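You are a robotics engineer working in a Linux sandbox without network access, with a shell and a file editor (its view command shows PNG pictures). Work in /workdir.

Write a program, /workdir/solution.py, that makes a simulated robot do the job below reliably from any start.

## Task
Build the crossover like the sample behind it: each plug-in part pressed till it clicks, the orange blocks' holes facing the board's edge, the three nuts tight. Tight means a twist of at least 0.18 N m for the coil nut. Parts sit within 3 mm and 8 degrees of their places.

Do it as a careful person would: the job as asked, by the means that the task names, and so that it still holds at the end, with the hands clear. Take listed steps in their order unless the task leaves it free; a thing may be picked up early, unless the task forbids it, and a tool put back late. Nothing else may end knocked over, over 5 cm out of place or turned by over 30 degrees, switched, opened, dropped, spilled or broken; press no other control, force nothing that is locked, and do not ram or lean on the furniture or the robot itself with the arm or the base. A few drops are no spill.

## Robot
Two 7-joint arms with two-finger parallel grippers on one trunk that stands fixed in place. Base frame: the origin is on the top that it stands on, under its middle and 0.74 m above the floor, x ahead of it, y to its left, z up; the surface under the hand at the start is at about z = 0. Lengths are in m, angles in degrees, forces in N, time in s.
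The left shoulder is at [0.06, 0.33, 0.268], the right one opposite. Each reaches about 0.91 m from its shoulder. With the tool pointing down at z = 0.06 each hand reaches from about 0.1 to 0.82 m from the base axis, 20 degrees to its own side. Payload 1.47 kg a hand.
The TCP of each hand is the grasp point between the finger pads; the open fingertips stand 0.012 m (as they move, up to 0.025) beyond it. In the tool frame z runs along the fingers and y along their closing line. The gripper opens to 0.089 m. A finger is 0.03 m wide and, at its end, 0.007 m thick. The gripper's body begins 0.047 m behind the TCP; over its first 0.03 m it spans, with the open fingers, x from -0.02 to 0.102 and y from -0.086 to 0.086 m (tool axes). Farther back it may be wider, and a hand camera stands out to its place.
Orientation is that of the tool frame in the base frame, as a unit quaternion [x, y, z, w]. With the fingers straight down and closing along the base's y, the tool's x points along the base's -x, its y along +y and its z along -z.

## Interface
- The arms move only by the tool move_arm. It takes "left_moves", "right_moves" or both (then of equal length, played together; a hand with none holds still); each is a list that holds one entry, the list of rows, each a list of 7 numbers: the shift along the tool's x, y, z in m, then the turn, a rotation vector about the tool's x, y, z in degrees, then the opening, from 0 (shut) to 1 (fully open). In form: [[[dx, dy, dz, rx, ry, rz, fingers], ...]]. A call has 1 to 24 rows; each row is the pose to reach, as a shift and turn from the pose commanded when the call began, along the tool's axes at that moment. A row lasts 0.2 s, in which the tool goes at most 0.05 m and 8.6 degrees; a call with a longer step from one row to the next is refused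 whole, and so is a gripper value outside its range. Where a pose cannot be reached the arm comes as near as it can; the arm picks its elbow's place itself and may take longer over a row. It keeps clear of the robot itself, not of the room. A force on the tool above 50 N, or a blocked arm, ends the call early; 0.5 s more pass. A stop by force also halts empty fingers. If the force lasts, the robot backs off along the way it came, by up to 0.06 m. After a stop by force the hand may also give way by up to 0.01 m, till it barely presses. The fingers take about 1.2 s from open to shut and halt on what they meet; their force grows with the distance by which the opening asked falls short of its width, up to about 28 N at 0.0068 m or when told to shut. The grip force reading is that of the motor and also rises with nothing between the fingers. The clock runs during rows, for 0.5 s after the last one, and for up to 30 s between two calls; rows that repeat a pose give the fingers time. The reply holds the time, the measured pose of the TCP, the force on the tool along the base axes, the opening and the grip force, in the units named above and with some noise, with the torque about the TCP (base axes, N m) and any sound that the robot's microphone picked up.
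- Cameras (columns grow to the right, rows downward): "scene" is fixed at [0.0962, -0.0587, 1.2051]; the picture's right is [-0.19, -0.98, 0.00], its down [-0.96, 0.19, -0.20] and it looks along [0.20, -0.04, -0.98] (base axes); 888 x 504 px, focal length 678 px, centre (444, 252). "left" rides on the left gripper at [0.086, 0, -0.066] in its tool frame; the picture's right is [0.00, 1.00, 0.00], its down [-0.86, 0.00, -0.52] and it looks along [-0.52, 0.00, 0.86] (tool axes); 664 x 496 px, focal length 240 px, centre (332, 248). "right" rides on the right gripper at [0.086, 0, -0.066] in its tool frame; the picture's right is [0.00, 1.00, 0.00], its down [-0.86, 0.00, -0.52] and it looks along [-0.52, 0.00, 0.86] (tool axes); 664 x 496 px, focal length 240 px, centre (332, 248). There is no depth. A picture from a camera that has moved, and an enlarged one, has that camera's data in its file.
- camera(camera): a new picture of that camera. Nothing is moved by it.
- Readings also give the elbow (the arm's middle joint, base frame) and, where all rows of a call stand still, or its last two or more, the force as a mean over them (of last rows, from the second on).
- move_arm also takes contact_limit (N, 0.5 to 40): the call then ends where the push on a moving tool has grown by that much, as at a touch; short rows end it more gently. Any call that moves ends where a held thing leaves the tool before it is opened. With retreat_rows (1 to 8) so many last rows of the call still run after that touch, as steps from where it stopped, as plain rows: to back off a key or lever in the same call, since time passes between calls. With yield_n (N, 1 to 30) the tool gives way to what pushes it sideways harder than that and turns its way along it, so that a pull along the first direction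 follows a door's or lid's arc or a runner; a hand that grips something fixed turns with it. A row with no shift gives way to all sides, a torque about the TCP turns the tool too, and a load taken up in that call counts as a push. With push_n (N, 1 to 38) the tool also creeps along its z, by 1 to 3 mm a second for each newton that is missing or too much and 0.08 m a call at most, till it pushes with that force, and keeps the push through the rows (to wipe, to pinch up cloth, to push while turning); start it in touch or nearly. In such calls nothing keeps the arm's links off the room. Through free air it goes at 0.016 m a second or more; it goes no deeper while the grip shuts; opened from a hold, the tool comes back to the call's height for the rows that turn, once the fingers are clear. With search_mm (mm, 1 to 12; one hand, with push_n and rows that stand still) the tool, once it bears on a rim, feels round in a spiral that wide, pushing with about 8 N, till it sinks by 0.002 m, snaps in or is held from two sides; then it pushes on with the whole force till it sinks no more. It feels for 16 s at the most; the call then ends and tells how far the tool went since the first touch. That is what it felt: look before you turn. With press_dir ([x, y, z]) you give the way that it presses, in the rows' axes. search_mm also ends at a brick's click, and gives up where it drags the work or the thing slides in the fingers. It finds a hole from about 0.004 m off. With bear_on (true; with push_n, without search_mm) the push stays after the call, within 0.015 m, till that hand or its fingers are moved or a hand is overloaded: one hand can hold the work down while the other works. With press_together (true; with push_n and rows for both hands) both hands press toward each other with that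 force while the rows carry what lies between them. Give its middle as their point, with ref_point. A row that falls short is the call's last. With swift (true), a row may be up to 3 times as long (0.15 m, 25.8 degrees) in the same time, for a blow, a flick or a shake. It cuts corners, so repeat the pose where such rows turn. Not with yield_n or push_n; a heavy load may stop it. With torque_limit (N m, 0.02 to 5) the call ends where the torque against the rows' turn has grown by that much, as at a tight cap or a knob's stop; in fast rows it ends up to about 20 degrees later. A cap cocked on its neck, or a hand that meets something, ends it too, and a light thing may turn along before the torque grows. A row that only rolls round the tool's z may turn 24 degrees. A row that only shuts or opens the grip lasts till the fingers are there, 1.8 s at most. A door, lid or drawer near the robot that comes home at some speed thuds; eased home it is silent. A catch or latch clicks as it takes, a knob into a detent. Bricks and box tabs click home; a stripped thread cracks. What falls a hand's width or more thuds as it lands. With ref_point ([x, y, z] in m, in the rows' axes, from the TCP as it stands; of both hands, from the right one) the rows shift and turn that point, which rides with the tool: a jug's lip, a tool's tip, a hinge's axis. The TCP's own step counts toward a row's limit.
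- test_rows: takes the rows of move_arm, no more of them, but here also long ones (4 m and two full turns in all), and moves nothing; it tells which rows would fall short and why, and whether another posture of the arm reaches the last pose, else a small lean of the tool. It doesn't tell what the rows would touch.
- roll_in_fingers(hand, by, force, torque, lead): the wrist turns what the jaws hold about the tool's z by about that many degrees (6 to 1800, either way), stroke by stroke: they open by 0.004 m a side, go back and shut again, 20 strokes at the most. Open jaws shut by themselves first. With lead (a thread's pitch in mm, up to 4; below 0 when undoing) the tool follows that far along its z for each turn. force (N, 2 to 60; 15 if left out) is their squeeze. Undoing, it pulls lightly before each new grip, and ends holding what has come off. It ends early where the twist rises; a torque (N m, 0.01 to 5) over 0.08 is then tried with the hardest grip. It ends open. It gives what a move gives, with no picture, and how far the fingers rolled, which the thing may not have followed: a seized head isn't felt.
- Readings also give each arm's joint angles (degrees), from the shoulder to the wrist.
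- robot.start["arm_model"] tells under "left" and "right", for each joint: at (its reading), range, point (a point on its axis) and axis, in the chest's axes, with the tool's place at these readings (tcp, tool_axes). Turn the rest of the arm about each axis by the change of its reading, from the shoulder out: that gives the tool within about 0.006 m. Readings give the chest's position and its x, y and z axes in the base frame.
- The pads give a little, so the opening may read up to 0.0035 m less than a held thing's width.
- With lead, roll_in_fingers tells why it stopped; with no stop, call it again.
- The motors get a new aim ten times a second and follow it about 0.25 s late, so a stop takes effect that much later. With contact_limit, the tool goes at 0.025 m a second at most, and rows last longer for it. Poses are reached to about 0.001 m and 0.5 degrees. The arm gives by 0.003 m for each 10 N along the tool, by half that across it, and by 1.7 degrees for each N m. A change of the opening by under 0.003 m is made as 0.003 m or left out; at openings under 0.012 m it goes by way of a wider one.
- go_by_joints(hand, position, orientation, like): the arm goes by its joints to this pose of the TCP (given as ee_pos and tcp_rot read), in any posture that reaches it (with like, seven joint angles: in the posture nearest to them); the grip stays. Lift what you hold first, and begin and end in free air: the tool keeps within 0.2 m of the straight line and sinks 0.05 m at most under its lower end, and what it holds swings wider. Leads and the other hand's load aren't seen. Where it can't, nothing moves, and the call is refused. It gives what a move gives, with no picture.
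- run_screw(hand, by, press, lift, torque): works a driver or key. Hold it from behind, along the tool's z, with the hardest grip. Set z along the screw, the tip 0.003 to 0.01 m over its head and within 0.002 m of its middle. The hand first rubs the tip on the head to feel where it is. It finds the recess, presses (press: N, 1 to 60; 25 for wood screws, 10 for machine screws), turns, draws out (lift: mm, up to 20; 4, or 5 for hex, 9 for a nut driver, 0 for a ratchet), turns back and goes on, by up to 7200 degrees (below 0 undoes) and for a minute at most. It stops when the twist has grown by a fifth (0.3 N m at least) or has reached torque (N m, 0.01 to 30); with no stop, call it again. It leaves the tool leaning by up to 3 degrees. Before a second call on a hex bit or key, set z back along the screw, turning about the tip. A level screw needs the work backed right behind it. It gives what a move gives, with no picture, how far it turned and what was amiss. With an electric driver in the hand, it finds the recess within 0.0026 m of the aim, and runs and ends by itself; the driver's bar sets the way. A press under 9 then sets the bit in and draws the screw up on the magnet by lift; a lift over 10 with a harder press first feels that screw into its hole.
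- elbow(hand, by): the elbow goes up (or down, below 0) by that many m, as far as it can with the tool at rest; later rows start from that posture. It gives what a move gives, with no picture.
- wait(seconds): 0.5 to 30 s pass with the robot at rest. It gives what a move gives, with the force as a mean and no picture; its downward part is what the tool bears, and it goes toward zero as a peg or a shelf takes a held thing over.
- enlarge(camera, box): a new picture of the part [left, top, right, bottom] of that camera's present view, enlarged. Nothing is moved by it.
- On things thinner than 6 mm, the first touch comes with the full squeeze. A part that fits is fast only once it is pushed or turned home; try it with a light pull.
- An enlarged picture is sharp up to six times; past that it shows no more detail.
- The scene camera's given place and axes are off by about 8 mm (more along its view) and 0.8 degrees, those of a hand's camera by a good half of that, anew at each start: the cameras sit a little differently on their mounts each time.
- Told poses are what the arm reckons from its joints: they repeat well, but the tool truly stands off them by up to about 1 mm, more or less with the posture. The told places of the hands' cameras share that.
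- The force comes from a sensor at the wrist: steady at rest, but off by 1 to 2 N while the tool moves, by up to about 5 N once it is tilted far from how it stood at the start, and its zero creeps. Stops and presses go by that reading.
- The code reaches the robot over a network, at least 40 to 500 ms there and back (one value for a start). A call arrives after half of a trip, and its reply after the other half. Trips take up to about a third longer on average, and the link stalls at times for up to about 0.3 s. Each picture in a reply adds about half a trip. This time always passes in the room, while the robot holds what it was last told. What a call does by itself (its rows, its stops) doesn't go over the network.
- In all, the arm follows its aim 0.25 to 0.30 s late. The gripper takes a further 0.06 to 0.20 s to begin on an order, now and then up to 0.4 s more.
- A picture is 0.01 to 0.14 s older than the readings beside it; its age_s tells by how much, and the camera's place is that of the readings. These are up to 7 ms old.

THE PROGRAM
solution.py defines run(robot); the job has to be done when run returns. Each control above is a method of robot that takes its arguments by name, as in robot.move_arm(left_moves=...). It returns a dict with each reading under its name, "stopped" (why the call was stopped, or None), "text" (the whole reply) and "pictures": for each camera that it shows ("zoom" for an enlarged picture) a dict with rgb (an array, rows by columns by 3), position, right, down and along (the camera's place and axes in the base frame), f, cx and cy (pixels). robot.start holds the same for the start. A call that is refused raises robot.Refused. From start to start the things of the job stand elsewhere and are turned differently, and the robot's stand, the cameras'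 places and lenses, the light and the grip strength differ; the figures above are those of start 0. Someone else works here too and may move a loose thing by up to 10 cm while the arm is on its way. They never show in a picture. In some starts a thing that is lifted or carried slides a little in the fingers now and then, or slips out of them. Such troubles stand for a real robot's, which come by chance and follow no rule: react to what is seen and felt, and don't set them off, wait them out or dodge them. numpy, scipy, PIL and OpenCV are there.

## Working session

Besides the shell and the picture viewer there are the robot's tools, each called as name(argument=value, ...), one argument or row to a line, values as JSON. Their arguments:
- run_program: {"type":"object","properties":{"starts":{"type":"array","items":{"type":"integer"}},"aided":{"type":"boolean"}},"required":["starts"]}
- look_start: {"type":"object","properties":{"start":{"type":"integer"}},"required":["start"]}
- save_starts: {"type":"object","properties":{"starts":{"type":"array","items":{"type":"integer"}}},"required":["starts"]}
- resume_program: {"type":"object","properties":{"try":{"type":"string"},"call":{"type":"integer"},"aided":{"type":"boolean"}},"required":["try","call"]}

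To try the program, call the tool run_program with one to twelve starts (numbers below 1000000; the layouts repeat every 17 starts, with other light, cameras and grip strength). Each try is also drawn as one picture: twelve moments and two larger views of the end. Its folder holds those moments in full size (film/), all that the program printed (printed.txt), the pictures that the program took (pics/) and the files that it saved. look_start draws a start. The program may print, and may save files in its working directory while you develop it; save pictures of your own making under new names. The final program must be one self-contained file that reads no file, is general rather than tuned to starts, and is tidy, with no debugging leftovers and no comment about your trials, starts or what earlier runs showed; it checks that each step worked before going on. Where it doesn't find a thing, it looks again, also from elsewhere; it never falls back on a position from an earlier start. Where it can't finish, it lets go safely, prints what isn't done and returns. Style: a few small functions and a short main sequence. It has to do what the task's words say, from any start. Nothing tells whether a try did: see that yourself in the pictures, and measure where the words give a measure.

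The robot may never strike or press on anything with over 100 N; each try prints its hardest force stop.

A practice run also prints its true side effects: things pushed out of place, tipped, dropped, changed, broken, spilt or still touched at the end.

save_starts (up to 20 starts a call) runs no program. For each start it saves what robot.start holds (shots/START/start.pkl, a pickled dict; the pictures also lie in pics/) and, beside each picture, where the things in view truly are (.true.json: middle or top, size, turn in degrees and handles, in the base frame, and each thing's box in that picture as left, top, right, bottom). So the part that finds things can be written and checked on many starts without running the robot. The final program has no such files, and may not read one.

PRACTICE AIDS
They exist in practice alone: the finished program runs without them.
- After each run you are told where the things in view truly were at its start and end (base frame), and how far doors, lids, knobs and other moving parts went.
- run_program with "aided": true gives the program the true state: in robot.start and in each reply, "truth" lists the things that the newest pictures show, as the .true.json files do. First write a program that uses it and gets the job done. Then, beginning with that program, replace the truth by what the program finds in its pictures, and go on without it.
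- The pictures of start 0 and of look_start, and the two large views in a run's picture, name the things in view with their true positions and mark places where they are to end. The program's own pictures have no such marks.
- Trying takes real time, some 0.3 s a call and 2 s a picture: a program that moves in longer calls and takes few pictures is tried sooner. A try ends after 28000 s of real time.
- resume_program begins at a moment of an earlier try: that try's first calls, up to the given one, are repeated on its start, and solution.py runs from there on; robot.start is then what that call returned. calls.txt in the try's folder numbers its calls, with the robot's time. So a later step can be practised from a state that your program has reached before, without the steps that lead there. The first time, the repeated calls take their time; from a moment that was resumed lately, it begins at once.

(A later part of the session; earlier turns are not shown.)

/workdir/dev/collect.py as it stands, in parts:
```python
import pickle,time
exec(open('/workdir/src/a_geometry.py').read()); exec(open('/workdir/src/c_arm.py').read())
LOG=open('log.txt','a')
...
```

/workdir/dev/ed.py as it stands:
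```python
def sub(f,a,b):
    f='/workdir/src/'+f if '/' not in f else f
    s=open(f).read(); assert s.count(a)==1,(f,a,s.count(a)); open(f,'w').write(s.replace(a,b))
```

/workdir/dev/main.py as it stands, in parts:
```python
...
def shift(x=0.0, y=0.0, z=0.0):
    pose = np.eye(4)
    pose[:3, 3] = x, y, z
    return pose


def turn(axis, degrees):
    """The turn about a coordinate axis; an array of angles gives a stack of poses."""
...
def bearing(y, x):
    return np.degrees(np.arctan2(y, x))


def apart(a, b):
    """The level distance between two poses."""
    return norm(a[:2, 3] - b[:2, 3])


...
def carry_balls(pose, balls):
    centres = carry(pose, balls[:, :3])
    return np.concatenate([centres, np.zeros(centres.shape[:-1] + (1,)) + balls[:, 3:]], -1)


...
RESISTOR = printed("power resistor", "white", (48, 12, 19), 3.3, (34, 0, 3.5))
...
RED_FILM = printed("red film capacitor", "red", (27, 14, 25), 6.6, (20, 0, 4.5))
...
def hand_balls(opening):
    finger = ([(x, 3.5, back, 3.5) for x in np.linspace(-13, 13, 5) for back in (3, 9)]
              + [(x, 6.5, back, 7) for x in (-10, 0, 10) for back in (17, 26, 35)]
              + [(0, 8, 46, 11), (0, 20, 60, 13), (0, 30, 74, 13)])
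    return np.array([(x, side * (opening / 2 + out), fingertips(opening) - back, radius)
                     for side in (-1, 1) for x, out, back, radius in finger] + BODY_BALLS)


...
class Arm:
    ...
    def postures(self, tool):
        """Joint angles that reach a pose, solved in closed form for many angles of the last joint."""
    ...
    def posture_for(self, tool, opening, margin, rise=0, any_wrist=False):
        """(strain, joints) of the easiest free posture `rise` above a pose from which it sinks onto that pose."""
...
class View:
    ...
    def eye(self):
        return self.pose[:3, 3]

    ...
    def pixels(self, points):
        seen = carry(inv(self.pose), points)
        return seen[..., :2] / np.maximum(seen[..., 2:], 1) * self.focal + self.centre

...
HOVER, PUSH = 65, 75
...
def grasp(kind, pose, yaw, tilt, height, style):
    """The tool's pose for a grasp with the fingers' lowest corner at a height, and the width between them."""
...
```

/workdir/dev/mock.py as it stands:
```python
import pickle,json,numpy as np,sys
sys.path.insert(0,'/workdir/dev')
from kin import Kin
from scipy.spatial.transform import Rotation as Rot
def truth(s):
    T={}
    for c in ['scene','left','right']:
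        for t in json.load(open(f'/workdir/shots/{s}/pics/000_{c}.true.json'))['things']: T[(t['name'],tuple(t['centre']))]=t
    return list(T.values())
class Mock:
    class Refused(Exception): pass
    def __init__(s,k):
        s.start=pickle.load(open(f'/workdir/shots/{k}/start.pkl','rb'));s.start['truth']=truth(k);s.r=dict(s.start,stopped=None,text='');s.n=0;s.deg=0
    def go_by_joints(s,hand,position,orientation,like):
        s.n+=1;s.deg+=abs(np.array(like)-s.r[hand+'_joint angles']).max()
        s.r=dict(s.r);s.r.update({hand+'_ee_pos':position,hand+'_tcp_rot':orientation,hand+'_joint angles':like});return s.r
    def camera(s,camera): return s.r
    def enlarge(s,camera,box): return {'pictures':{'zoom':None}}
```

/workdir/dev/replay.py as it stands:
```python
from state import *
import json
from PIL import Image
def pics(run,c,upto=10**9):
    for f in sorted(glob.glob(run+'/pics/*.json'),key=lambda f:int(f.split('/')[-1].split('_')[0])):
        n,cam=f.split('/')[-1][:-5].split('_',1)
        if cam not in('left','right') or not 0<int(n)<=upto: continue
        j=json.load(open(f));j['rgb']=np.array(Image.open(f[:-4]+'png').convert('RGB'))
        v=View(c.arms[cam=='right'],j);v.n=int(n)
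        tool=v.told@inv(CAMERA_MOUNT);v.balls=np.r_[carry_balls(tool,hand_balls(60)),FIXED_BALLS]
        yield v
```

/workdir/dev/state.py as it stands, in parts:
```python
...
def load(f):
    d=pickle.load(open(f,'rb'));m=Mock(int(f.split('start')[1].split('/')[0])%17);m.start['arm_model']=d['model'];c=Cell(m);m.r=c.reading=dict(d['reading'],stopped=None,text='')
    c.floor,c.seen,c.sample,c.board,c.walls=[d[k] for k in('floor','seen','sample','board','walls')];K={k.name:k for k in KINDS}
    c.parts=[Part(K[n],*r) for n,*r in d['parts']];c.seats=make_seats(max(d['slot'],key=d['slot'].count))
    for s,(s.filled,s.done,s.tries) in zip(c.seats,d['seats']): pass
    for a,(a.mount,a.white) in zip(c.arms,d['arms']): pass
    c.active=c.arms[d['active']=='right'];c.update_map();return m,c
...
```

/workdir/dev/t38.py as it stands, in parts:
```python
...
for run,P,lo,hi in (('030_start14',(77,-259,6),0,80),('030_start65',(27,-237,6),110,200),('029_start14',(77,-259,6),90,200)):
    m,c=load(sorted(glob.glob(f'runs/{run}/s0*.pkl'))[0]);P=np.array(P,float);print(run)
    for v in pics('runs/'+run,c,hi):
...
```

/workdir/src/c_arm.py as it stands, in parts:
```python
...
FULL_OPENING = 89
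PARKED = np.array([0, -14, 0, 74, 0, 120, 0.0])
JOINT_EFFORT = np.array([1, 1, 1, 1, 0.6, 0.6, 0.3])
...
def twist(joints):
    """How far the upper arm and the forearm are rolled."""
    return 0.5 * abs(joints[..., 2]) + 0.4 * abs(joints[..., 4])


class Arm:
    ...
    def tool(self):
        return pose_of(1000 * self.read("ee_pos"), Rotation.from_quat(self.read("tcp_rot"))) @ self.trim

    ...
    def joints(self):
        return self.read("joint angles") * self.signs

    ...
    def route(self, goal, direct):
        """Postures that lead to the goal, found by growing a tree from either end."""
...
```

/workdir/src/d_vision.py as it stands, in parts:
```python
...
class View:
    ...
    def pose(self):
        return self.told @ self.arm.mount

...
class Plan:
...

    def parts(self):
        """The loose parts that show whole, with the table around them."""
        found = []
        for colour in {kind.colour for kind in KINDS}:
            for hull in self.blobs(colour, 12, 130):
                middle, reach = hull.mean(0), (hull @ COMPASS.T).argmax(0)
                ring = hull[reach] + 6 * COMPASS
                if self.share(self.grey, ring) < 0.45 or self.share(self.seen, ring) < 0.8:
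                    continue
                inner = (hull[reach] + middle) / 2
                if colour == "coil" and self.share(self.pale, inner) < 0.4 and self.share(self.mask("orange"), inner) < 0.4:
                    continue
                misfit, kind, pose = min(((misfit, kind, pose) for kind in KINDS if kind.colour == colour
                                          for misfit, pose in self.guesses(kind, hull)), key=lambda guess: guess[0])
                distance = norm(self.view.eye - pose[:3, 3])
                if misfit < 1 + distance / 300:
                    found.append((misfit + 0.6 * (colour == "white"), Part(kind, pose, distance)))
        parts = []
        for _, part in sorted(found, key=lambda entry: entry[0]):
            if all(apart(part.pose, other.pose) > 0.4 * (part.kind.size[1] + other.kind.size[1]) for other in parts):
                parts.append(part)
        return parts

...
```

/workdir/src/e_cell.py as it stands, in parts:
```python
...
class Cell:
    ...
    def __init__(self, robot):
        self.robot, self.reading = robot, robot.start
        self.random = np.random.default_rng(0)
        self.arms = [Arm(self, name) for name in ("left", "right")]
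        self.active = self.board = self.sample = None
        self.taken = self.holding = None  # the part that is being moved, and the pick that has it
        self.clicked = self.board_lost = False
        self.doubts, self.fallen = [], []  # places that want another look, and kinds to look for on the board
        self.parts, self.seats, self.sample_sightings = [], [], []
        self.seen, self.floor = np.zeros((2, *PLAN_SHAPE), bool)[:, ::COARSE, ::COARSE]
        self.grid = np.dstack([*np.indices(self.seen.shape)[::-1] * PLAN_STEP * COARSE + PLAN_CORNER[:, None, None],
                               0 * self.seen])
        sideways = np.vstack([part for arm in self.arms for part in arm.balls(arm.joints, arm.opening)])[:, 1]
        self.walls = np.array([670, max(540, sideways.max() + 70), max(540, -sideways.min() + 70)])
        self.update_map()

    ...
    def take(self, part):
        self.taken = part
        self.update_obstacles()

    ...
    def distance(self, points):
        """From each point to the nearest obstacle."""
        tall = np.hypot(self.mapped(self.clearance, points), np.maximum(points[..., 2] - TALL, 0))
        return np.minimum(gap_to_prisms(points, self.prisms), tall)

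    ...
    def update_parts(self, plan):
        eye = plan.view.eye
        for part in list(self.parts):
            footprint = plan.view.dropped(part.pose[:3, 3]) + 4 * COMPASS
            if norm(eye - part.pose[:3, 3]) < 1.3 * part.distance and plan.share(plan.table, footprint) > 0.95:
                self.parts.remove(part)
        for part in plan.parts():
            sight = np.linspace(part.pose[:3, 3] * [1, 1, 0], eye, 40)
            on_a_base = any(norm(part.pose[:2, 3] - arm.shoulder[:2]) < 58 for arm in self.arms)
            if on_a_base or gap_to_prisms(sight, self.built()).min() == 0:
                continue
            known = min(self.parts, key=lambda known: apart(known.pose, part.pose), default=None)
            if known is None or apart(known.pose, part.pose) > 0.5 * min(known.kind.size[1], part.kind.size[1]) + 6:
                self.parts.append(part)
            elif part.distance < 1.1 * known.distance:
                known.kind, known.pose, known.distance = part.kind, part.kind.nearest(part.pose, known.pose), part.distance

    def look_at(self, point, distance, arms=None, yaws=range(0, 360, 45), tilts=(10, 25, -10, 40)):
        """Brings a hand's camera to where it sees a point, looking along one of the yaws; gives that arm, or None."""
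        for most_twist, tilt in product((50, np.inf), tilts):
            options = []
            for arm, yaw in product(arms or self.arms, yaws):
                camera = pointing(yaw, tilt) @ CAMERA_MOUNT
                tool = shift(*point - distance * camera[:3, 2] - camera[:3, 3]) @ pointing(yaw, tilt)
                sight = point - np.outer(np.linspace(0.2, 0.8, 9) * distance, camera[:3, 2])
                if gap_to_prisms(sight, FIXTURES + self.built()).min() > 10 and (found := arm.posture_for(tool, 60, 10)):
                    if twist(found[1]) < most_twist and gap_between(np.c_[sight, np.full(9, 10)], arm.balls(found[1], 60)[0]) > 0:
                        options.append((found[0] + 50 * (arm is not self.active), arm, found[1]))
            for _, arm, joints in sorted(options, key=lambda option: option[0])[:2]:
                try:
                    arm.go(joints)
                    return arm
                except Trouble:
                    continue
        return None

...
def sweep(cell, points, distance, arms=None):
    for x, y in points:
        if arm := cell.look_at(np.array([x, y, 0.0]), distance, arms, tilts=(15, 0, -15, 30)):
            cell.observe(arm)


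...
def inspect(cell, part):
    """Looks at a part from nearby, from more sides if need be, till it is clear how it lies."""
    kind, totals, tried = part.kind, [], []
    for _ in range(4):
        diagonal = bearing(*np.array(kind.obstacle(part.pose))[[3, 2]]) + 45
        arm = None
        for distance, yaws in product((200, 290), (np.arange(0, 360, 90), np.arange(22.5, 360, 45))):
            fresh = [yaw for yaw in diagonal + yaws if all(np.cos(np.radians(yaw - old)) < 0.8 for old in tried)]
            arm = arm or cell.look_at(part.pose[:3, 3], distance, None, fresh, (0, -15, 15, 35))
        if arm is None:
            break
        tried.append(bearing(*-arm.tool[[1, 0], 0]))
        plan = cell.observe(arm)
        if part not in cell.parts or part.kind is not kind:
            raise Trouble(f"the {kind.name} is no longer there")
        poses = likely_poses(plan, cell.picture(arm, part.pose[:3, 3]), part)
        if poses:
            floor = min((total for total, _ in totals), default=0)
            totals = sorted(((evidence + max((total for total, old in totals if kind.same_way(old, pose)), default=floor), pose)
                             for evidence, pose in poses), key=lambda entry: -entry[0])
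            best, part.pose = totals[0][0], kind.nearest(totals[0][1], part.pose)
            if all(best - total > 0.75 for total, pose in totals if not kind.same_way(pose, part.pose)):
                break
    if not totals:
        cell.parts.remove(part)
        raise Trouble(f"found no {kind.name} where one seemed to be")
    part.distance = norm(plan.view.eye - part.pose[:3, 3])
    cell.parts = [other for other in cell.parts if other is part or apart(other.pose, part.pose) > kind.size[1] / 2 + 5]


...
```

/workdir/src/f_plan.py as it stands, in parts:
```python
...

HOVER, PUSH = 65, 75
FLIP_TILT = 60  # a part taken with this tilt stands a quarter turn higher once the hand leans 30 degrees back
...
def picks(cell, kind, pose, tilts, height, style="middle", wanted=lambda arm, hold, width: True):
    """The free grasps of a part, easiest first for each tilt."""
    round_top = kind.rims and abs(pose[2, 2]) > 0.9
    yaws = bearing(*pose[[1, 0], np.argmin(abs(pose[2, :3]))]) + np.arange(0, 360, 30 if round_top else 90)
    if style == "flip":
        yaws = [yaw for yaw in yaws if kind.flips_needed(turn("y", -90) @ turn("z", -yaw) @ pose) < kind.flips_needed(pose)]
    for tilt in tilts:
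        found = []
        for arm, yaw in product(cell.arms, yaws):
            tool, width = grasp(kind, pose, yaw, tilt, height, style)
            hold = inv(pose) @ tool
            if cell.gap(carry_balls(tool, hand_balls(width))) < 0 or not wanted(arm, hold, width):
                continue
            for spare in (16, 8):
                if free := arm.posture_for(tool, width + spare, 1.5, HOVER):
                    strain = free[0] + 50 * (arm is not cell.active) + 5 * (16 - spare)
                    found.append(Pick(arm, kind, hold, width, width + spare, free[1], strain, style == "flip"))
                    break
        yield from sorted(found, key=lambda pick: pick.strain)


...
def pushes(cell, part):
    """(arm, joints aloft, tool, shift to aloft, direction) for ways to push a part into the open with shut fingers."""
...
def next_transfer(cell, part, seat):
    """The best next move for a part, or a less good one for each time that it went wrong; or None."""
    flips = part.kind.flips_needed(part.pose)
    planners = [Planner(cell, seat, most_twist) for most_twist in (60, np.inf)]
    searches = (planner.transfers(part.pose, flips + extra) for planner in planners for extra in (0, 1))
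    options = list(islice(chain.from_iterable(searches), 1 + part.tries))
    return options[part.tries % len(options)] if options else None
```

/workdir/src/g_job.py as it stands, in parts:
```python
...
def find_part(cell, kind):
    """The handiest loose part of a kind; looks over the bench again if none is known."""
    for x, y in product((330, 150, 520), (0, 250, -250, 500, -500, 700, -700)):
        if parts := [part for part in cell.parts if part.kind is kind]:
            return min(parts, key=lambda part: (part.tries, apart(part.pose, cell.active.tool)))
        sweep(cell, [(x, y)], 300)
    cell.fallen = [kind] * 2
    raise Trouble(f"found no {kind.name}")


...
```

View /workdir/view/a.png

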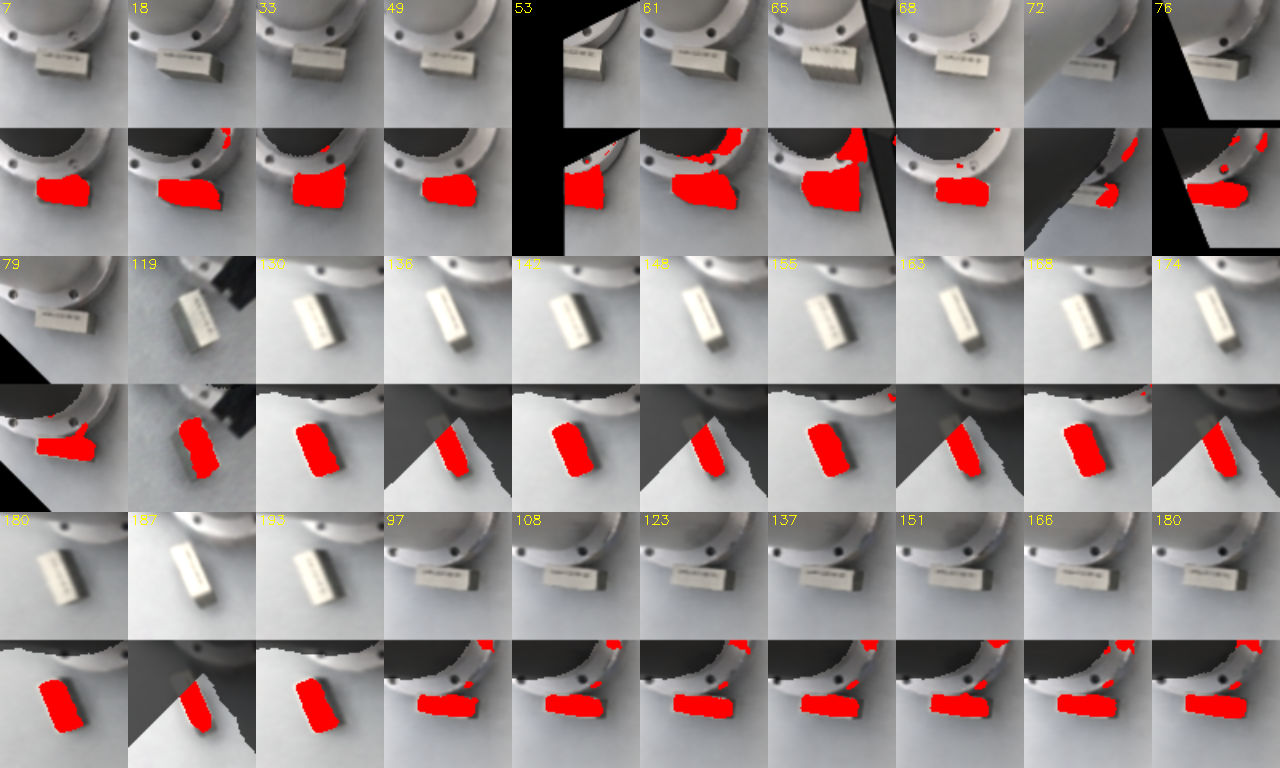

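```bash
cd /workdir/dev && python - <<'EOF'
from ed import sub
sub('e_cell.py','''        for most_twist, tilt in product((50, np.inf), tilts):
''','''        for tilt in tilts:
''')
sub('e_cell.py','twist(found[1]) < most_twist and','twist(found[1]) < EASY_TWIST and')
sub('c_arm.py','''PARKED = np''','''EASY_TWIST = 60
PARKED = np''')
sub('f_plan.py','for most_twist in (60, np.inf)','for most_twist in (EASY_TWIST, np.inf)')
sub('f_plan.py','HOVER, PUSH = 65, 75','HOVER, PUSH = 65, 38')
sub('d_vision.py','''    def parts(self):
        """The loose parts that show whole, with the table around them."""
''','''    def parts(self, sought):
        """The loose parts that show whole, with the table around them; a poor match will do for the sought kind."""
''')
sub('d_vision.py','''                if misfit < 1 + distance / 300:
''','''                if misfit < (1 + distance / 300) * (1.8 if kind is sought else 1):
''')
sub('e_cell.py','plan.parts():','plan.parts(self.sought):')
sub('e_cell.py','self.active = self.board = self.sample = None','self.active = self.board = self.sample = self.sought = None')
sub('g_job.py','''    for x, y in product((330, 150, 520), (0, 250, -250, 500, -500, 700, -700)):
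        if parts := [part for part in cell.parts if part.kind is kind]:
            return min(parts, key=lambda part: (part.tries, apart(part.pose, cell.active.tool)))
        sweep(cell, [(x, y)], 300)
''','''    spots = np.array(list(product((110, 320, 520), range(-690, 691, 230)))) + cell.random.uniform(-50, 50, (21, 2))
    for spot in sorted(spots, key=lambda spot: norm(spot - cell.active.tool[:2, 3]) * cell.random.uniform(1, 2)):
        if parts := [part for part in cell.parts if part.kind is kind]:
            cell.sought = None
            return min(parts, key=lambda part: (part.tries, apart(part.pose, cell.active.tool)))
        cell.sought = kind
        sweep(cell, [spot], 300)
''')
sub('g_job.py','''        cell.parts.remove(part)
        cell.doubts.append(part.pose[:2, 3] + PUSH * direction[:2])
''','''        part.pose, part.distance, part.tries = shift(*0.7 * PUSH * direction) @ part.pose, np.inf, -1
''')
EOF
cd .. && python dev/build.py && cat > dev/t39.py <<'EOF'
from state import *
def tr(c,part,seat):
    c.take(part);t0=time.time();r=next_transfer(c,part,seat)
    if r is None: return 'none'
    t=part.pose@r.pick.hold;a=r.pick.arm;m.r=c.reading=dict(c.reading,**{f'{x.name}_joint angles':(PARKED*x.signs).tolist() for x in c.arms})
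    try: n=len(a.route(r.pick.joints,True))
    except Trouble: n='X'
    m.r=c.reading=dict(c.reading,**{f'{a.name}_joint angles':(r.pick.joints*a.signs).tolist()});c.holding=r.pick
    try: n2=len(a.route(r.joints,True))
    except Trouble: n2='X'
    c.holding=None
    return f"{a.name} flip{r.pick.flip} lean {bearing(-t[1,2],-t[0,2]):.0f} tilt {np.degrees(np.arccos(-t[2,2])):.0f} q{r.pick.joints.round()} route {n},{n2}"
for f,states in ((sorted(glob.glob('runs/030_start65/s0*.pkl'))[1],[(65,-254,14),(57,-251,22),(49,-247,32),(42,-244,42),(26,-237,66)]),(sorted(glob.glob('runs/030_start63/s0*.pkl'))[2],[(50,-242,-31),(42,-238,-28),(35,-234,-31),(35,-236,-20),(28,-232,-15)])):
    m,c=load(f);part=min(c.parts,key=lambda p:norm(p.pose[:2,3]-[70,-255]));seat=next(s for s in c.seats if s.kind is part.kind);c.take(part)
    print(part.kind.name,[(a.name,d.round(2)) for a,j,t,al,d in islice(pushes(c,part),3)])
    p0=part.pose.copy();y0=bearing(p0[1,0],p0[0,0])
    for x,y,yaw in states:
        part.pose=shift(x,y)@turn('z',yaw-y0)@shift(*-p0[:2,3])@p0;part.tries=0
        print(x,y,yaw,tr(c,part,seat))
EOF
python dev/t39.py
```

```text
1552 lines
power resistor [('left', array([-1. ,  0.3,  0. ])), ('right', array([-1. ,  0.3,  0. ])), ('left', array([-1. ,  0.3,  0. ]))]
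65 -254 14 none
57 -251 22 none
49 -247 32 none
42 -244 42 none
26 -237 66 none
round capacitor [('left', array([ 0.3, -1. ,  0. ])), ('right', array([ 0.3, -1. ,  0. ])), ('left', array([ 0.3, -1. ,  0. ]))]
50 -242 -31 none
42 -238 -28 none
35 -234 -31 right flipFalse lean 149 tilt 60 q[-133.   37.  -84.  153.   14.   85.  144.] route X,X
35 -236 -20 none
28 -232 -15 right flipFalse lean 165 tilt 60 q[-118.   38.  -86.  156.   12.   83.  141.] route X,X
```

```bash
cd /workdir && cat > dev/t40.py <<'EOF'
from state import *
for f,K,states in ((sorted(glob.glob('runs/030_start65/s0*.pkl'))[1],RESISTOR,[(57,-251,22),(49,-247,32),(42,-244,42),(35,-240,54),(26,-237,66)]),(sorted(glob.glob('runs/030_start29/s0*.pkl'))[2],RED_FILM,[(62,-248,-31),(50,-242,-31),(42,-238,-28),(35,-234,-31),(35,-236,-20)])):
    m,c=load(f);part=min((p for p in c.parts if p.kind is K),key=lambda p:norm(p.pose[:2,3]-[70,-255]));c.take(part);print(K.name,part.pose[:3,3])
    p0=part.pose.copy();y0=bearing(p0[1,0],p0[0,0])
    for x,y,yaw in states:
        pose=shift(x,y)@turn('z',yaw-y0)@shift(*-p0[:2,3])@p0;lean=yaw if K is RESISTOR else yaw+90;o=[]
        for tilt,yw in ((30,lean),(45,lean),(60,lean),(-30,lean+180)):
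            tool,w=grasp(K,pose,yw,tilt,1.5,'near edge')
            if tilt<0: tool=grasp(K,pose,lean,30,1.5,'near edge')[0]@turn('z',180)
            B=carry_balls(tool,hand_balls(w+8));d=np.minimum(c.distance(B),B[:,2]+3)-B[:,3]
            s=f"{tilt}: gap{d.min():.0f}@{B[d.argmin(),:3].round()}" if d.min()<1.5 else f"{tilt}: "+' '.join(f"{a.name[0]}{len(a.postures(tool))}/{len(a.postures(shift(z=HOVER)@tool))}{'+' if a.posture_for(tool,w+8,1.5,HOVER) else '-'}" for a in c.arms)
            o.append(s)
        print(x,y,yaw,' | '.join(o))
EOF
python dev/t40.py
```

```text
power resistor [  78.3 -257.6    6. ]
57 -251 22 30: gap-20@[  39. -258.  149.] | 45: gap-7@[  76. -243.  154.] | 60: gap-4@[  85. -261.   33.] | -30: gap-8@[ 103. -268.   62.]
49 -247 32 30: gap-17@[  33. -257.  149.] | 45: gap-4@[  59. -260.   24.] | 60: gap-0@[  65. -257.   28.] | -30: gap-7@[  65. -261.   29.]
42 -244 42 30: gap-15@[  28. -257.  149.] | 45: gap1@[  55. -255.   24.] | 60: l84/79- r65/68- | -30: gap-2@[  51. -259.   19.]
35 -240 54 30: gap-12@[  24. -256.  149.] | 45: l135/87- r79/91+ | 60: l121/131- r60/62- | -30: l85/71- r50/32-
26 -237 66 30: gap-9@[  18. -255.  149.] | 45: l140/152- r80/79- | 60: l112/124- r57/52- | -30: l114/94- r44/32-Traceback (most recent call last):
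  File "/workdir/dev/t40.py", line 3, in <module>
    m,c=load(f);part=min((p for p in c.parts if p.kind is K),key=lambda p:norm(p.pose[:2,3]-[70,-255]));c.take(part);print(K.name,part.pose[:3,3])
                     ~~~^^^^^^^^^^^^^^^^^^^^^^^^^^^^^^^^^^^^^^^^^^^^^^^^^^^^^^^^^^^^^^^^^^^^^^^^^^^^^^^
ValueError: min() iterable argument is empty
```

```bash
cd /workdir && cat > dev/t41.py <<'EOF'
from replay import *
c0=None;best=[]
for run in ('030_start29','030_start63'):
    m,c=load(sorted(glob.glob(f'runs/{run}/s0*.pkl'))[0])
    for v in pics('runs/'+run,c):
        px=v.pixels(np.array([[0,0,20.],[0,0,230]]))
        if (px>30).all() and (px[:,0]<630).all() and (px[:,1]<400).all() and norm(v.eye-[0,0,100])<480 and (inv(v.pose)@[0,0,200,1])[2]>50: best.append((v.eye[2],v))
best.sort(key=lambda e:e[0]);ims=[];used=[]
for _,v in best:
    if any(norm(v.eye-u)<120 for u in used): continue
    used.append(v.eye);a=np.ascontiguousarray(np.uint8(255*(v.raw[...,::-1]/255)**.6))
    def box(x0,x1,y,z,col):
        P=np.array(list(product((x0,x1),(-y,y),(0,z))),float);p=v.pixels(P)
        for i,j in product(range(8),range(8)):
            if i<j and (P[i]!=P[j]).sum()==1: cv2.line(a,tuple(np.int32(p[i])),tuple(np.int32(p[j])),col,1)
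    box(-105,75,32,190,(0,0,255));cv2.putText(a,str(v.eye.round()),(4,14),0,.5,(0,255,255));ims.append(a)
    if len(ims)==4: break
cv2.imwrite('view/a.png',np.vstack([np.hstack(ims[:2]),np.hstack(ims[2:4])]))
EOF
python dev/t41.py
```

```text
Traceback (most recent call last):
  File "/workdir/dev/t41.py", line 18, in <module>
    cv2.imwrite('view/a.png',np.vstack([np.hstack(ims[:2]),np.hstack(ims[2:4])]))
                                                           ~~~~~~~~~^^^^^^^^^^
ValueError: need at least one array to concatenate
```

View /workdir/view/a.png

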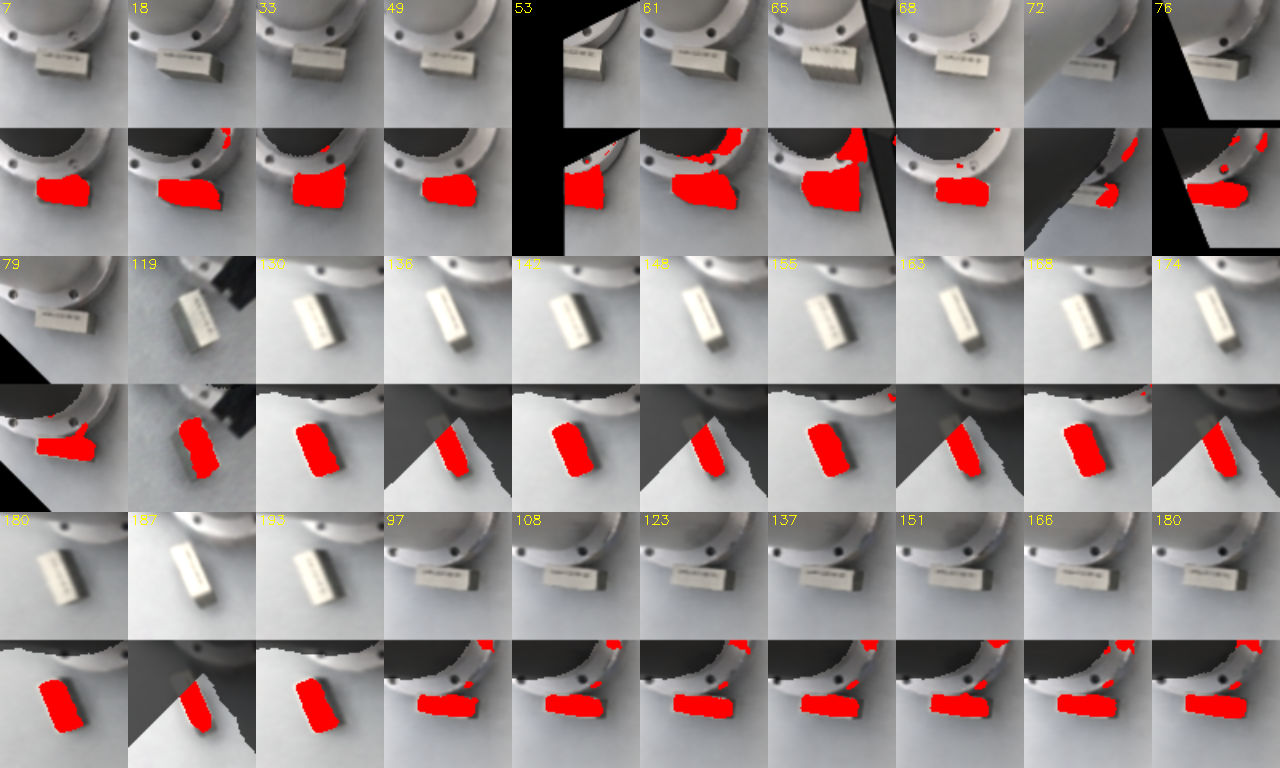

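```bash
cd /workdir && sed -i "s/for run in ('030_start29','030_start63'):/for run in ('030_start29','030_start63','030_start48','030_start31','029_start31','029_start46'):/; s/\[0,0,20.\],\[0,0,230\]/[0,0,60.],[0,0,170]/; s/<480/<520/; s/(px>30)/(px>10)/" dev/t41.py && python dev/t41.py
```

```text
(no output)
```

View /workdir/view/a.png

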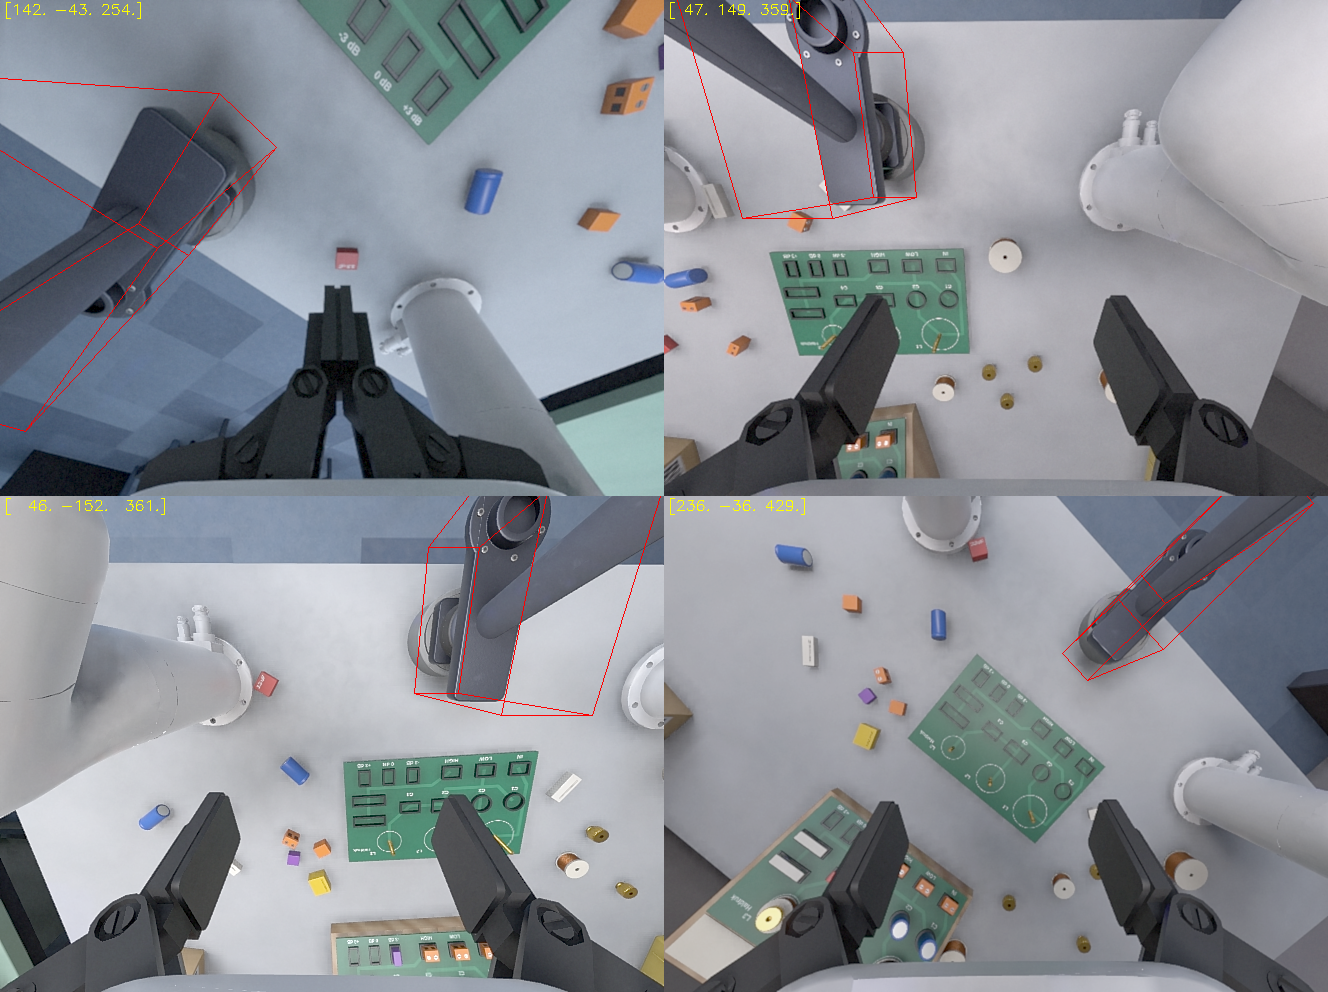

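```bash
cd /workdir && cat >> dev/t41.py <<'EOF'
V={tuple(v.eye.round()):v for _,v in best}
def ray(e,px):
    v=V[e];d=v.pose[:3,:3]@np.r_[(np.array(px)-v.centre)/v.focal,1];return v.eye,d/norm(d)
def tri(*r):
    A=sum(np.eye(3)-np.outer(d,d) for _,d in r);return np.linalg.solve(A,sum((np.eye(3)-np.outer(d,d))@e for e,d in r))
a,b,cc=(47,149,359),(46,-152,361),(142,-43,254)
print(tri(ray(a,(166,203)),ray(b,(449,204))),tri(ray(a,(214,203)),ray(b,(503,203))))
print(tri(ray(a,(158,12)),ray(b,(515,18))))
EOF
python dev/t41.py
```

```text
[ 73.4 -28.5 101.1] [ 72.4  25.2 106. ]
[-85.    2.1 109.9]
```

```bash
cd /workdir; wc -l src/*.py; ls runs | tail -20
```

```text
   94 src/a_geometry.py
  120 src/b_parts.py
  243 src/c_arm.py
  342 src/d_vision.py
  268 src/e_cell.py
  173 src/f_plan.py
  307 src/g_job.py
 1547 total
029_start14
029_start18
029_start22
029_start23
029_start27
029_start28
029_start31
029_start38
029_start39
029_start40
029_start43
029_start46
030_start14
030_start28
030_start29
030_start31
030_start46
030_start48
030_start63
030_start65
```

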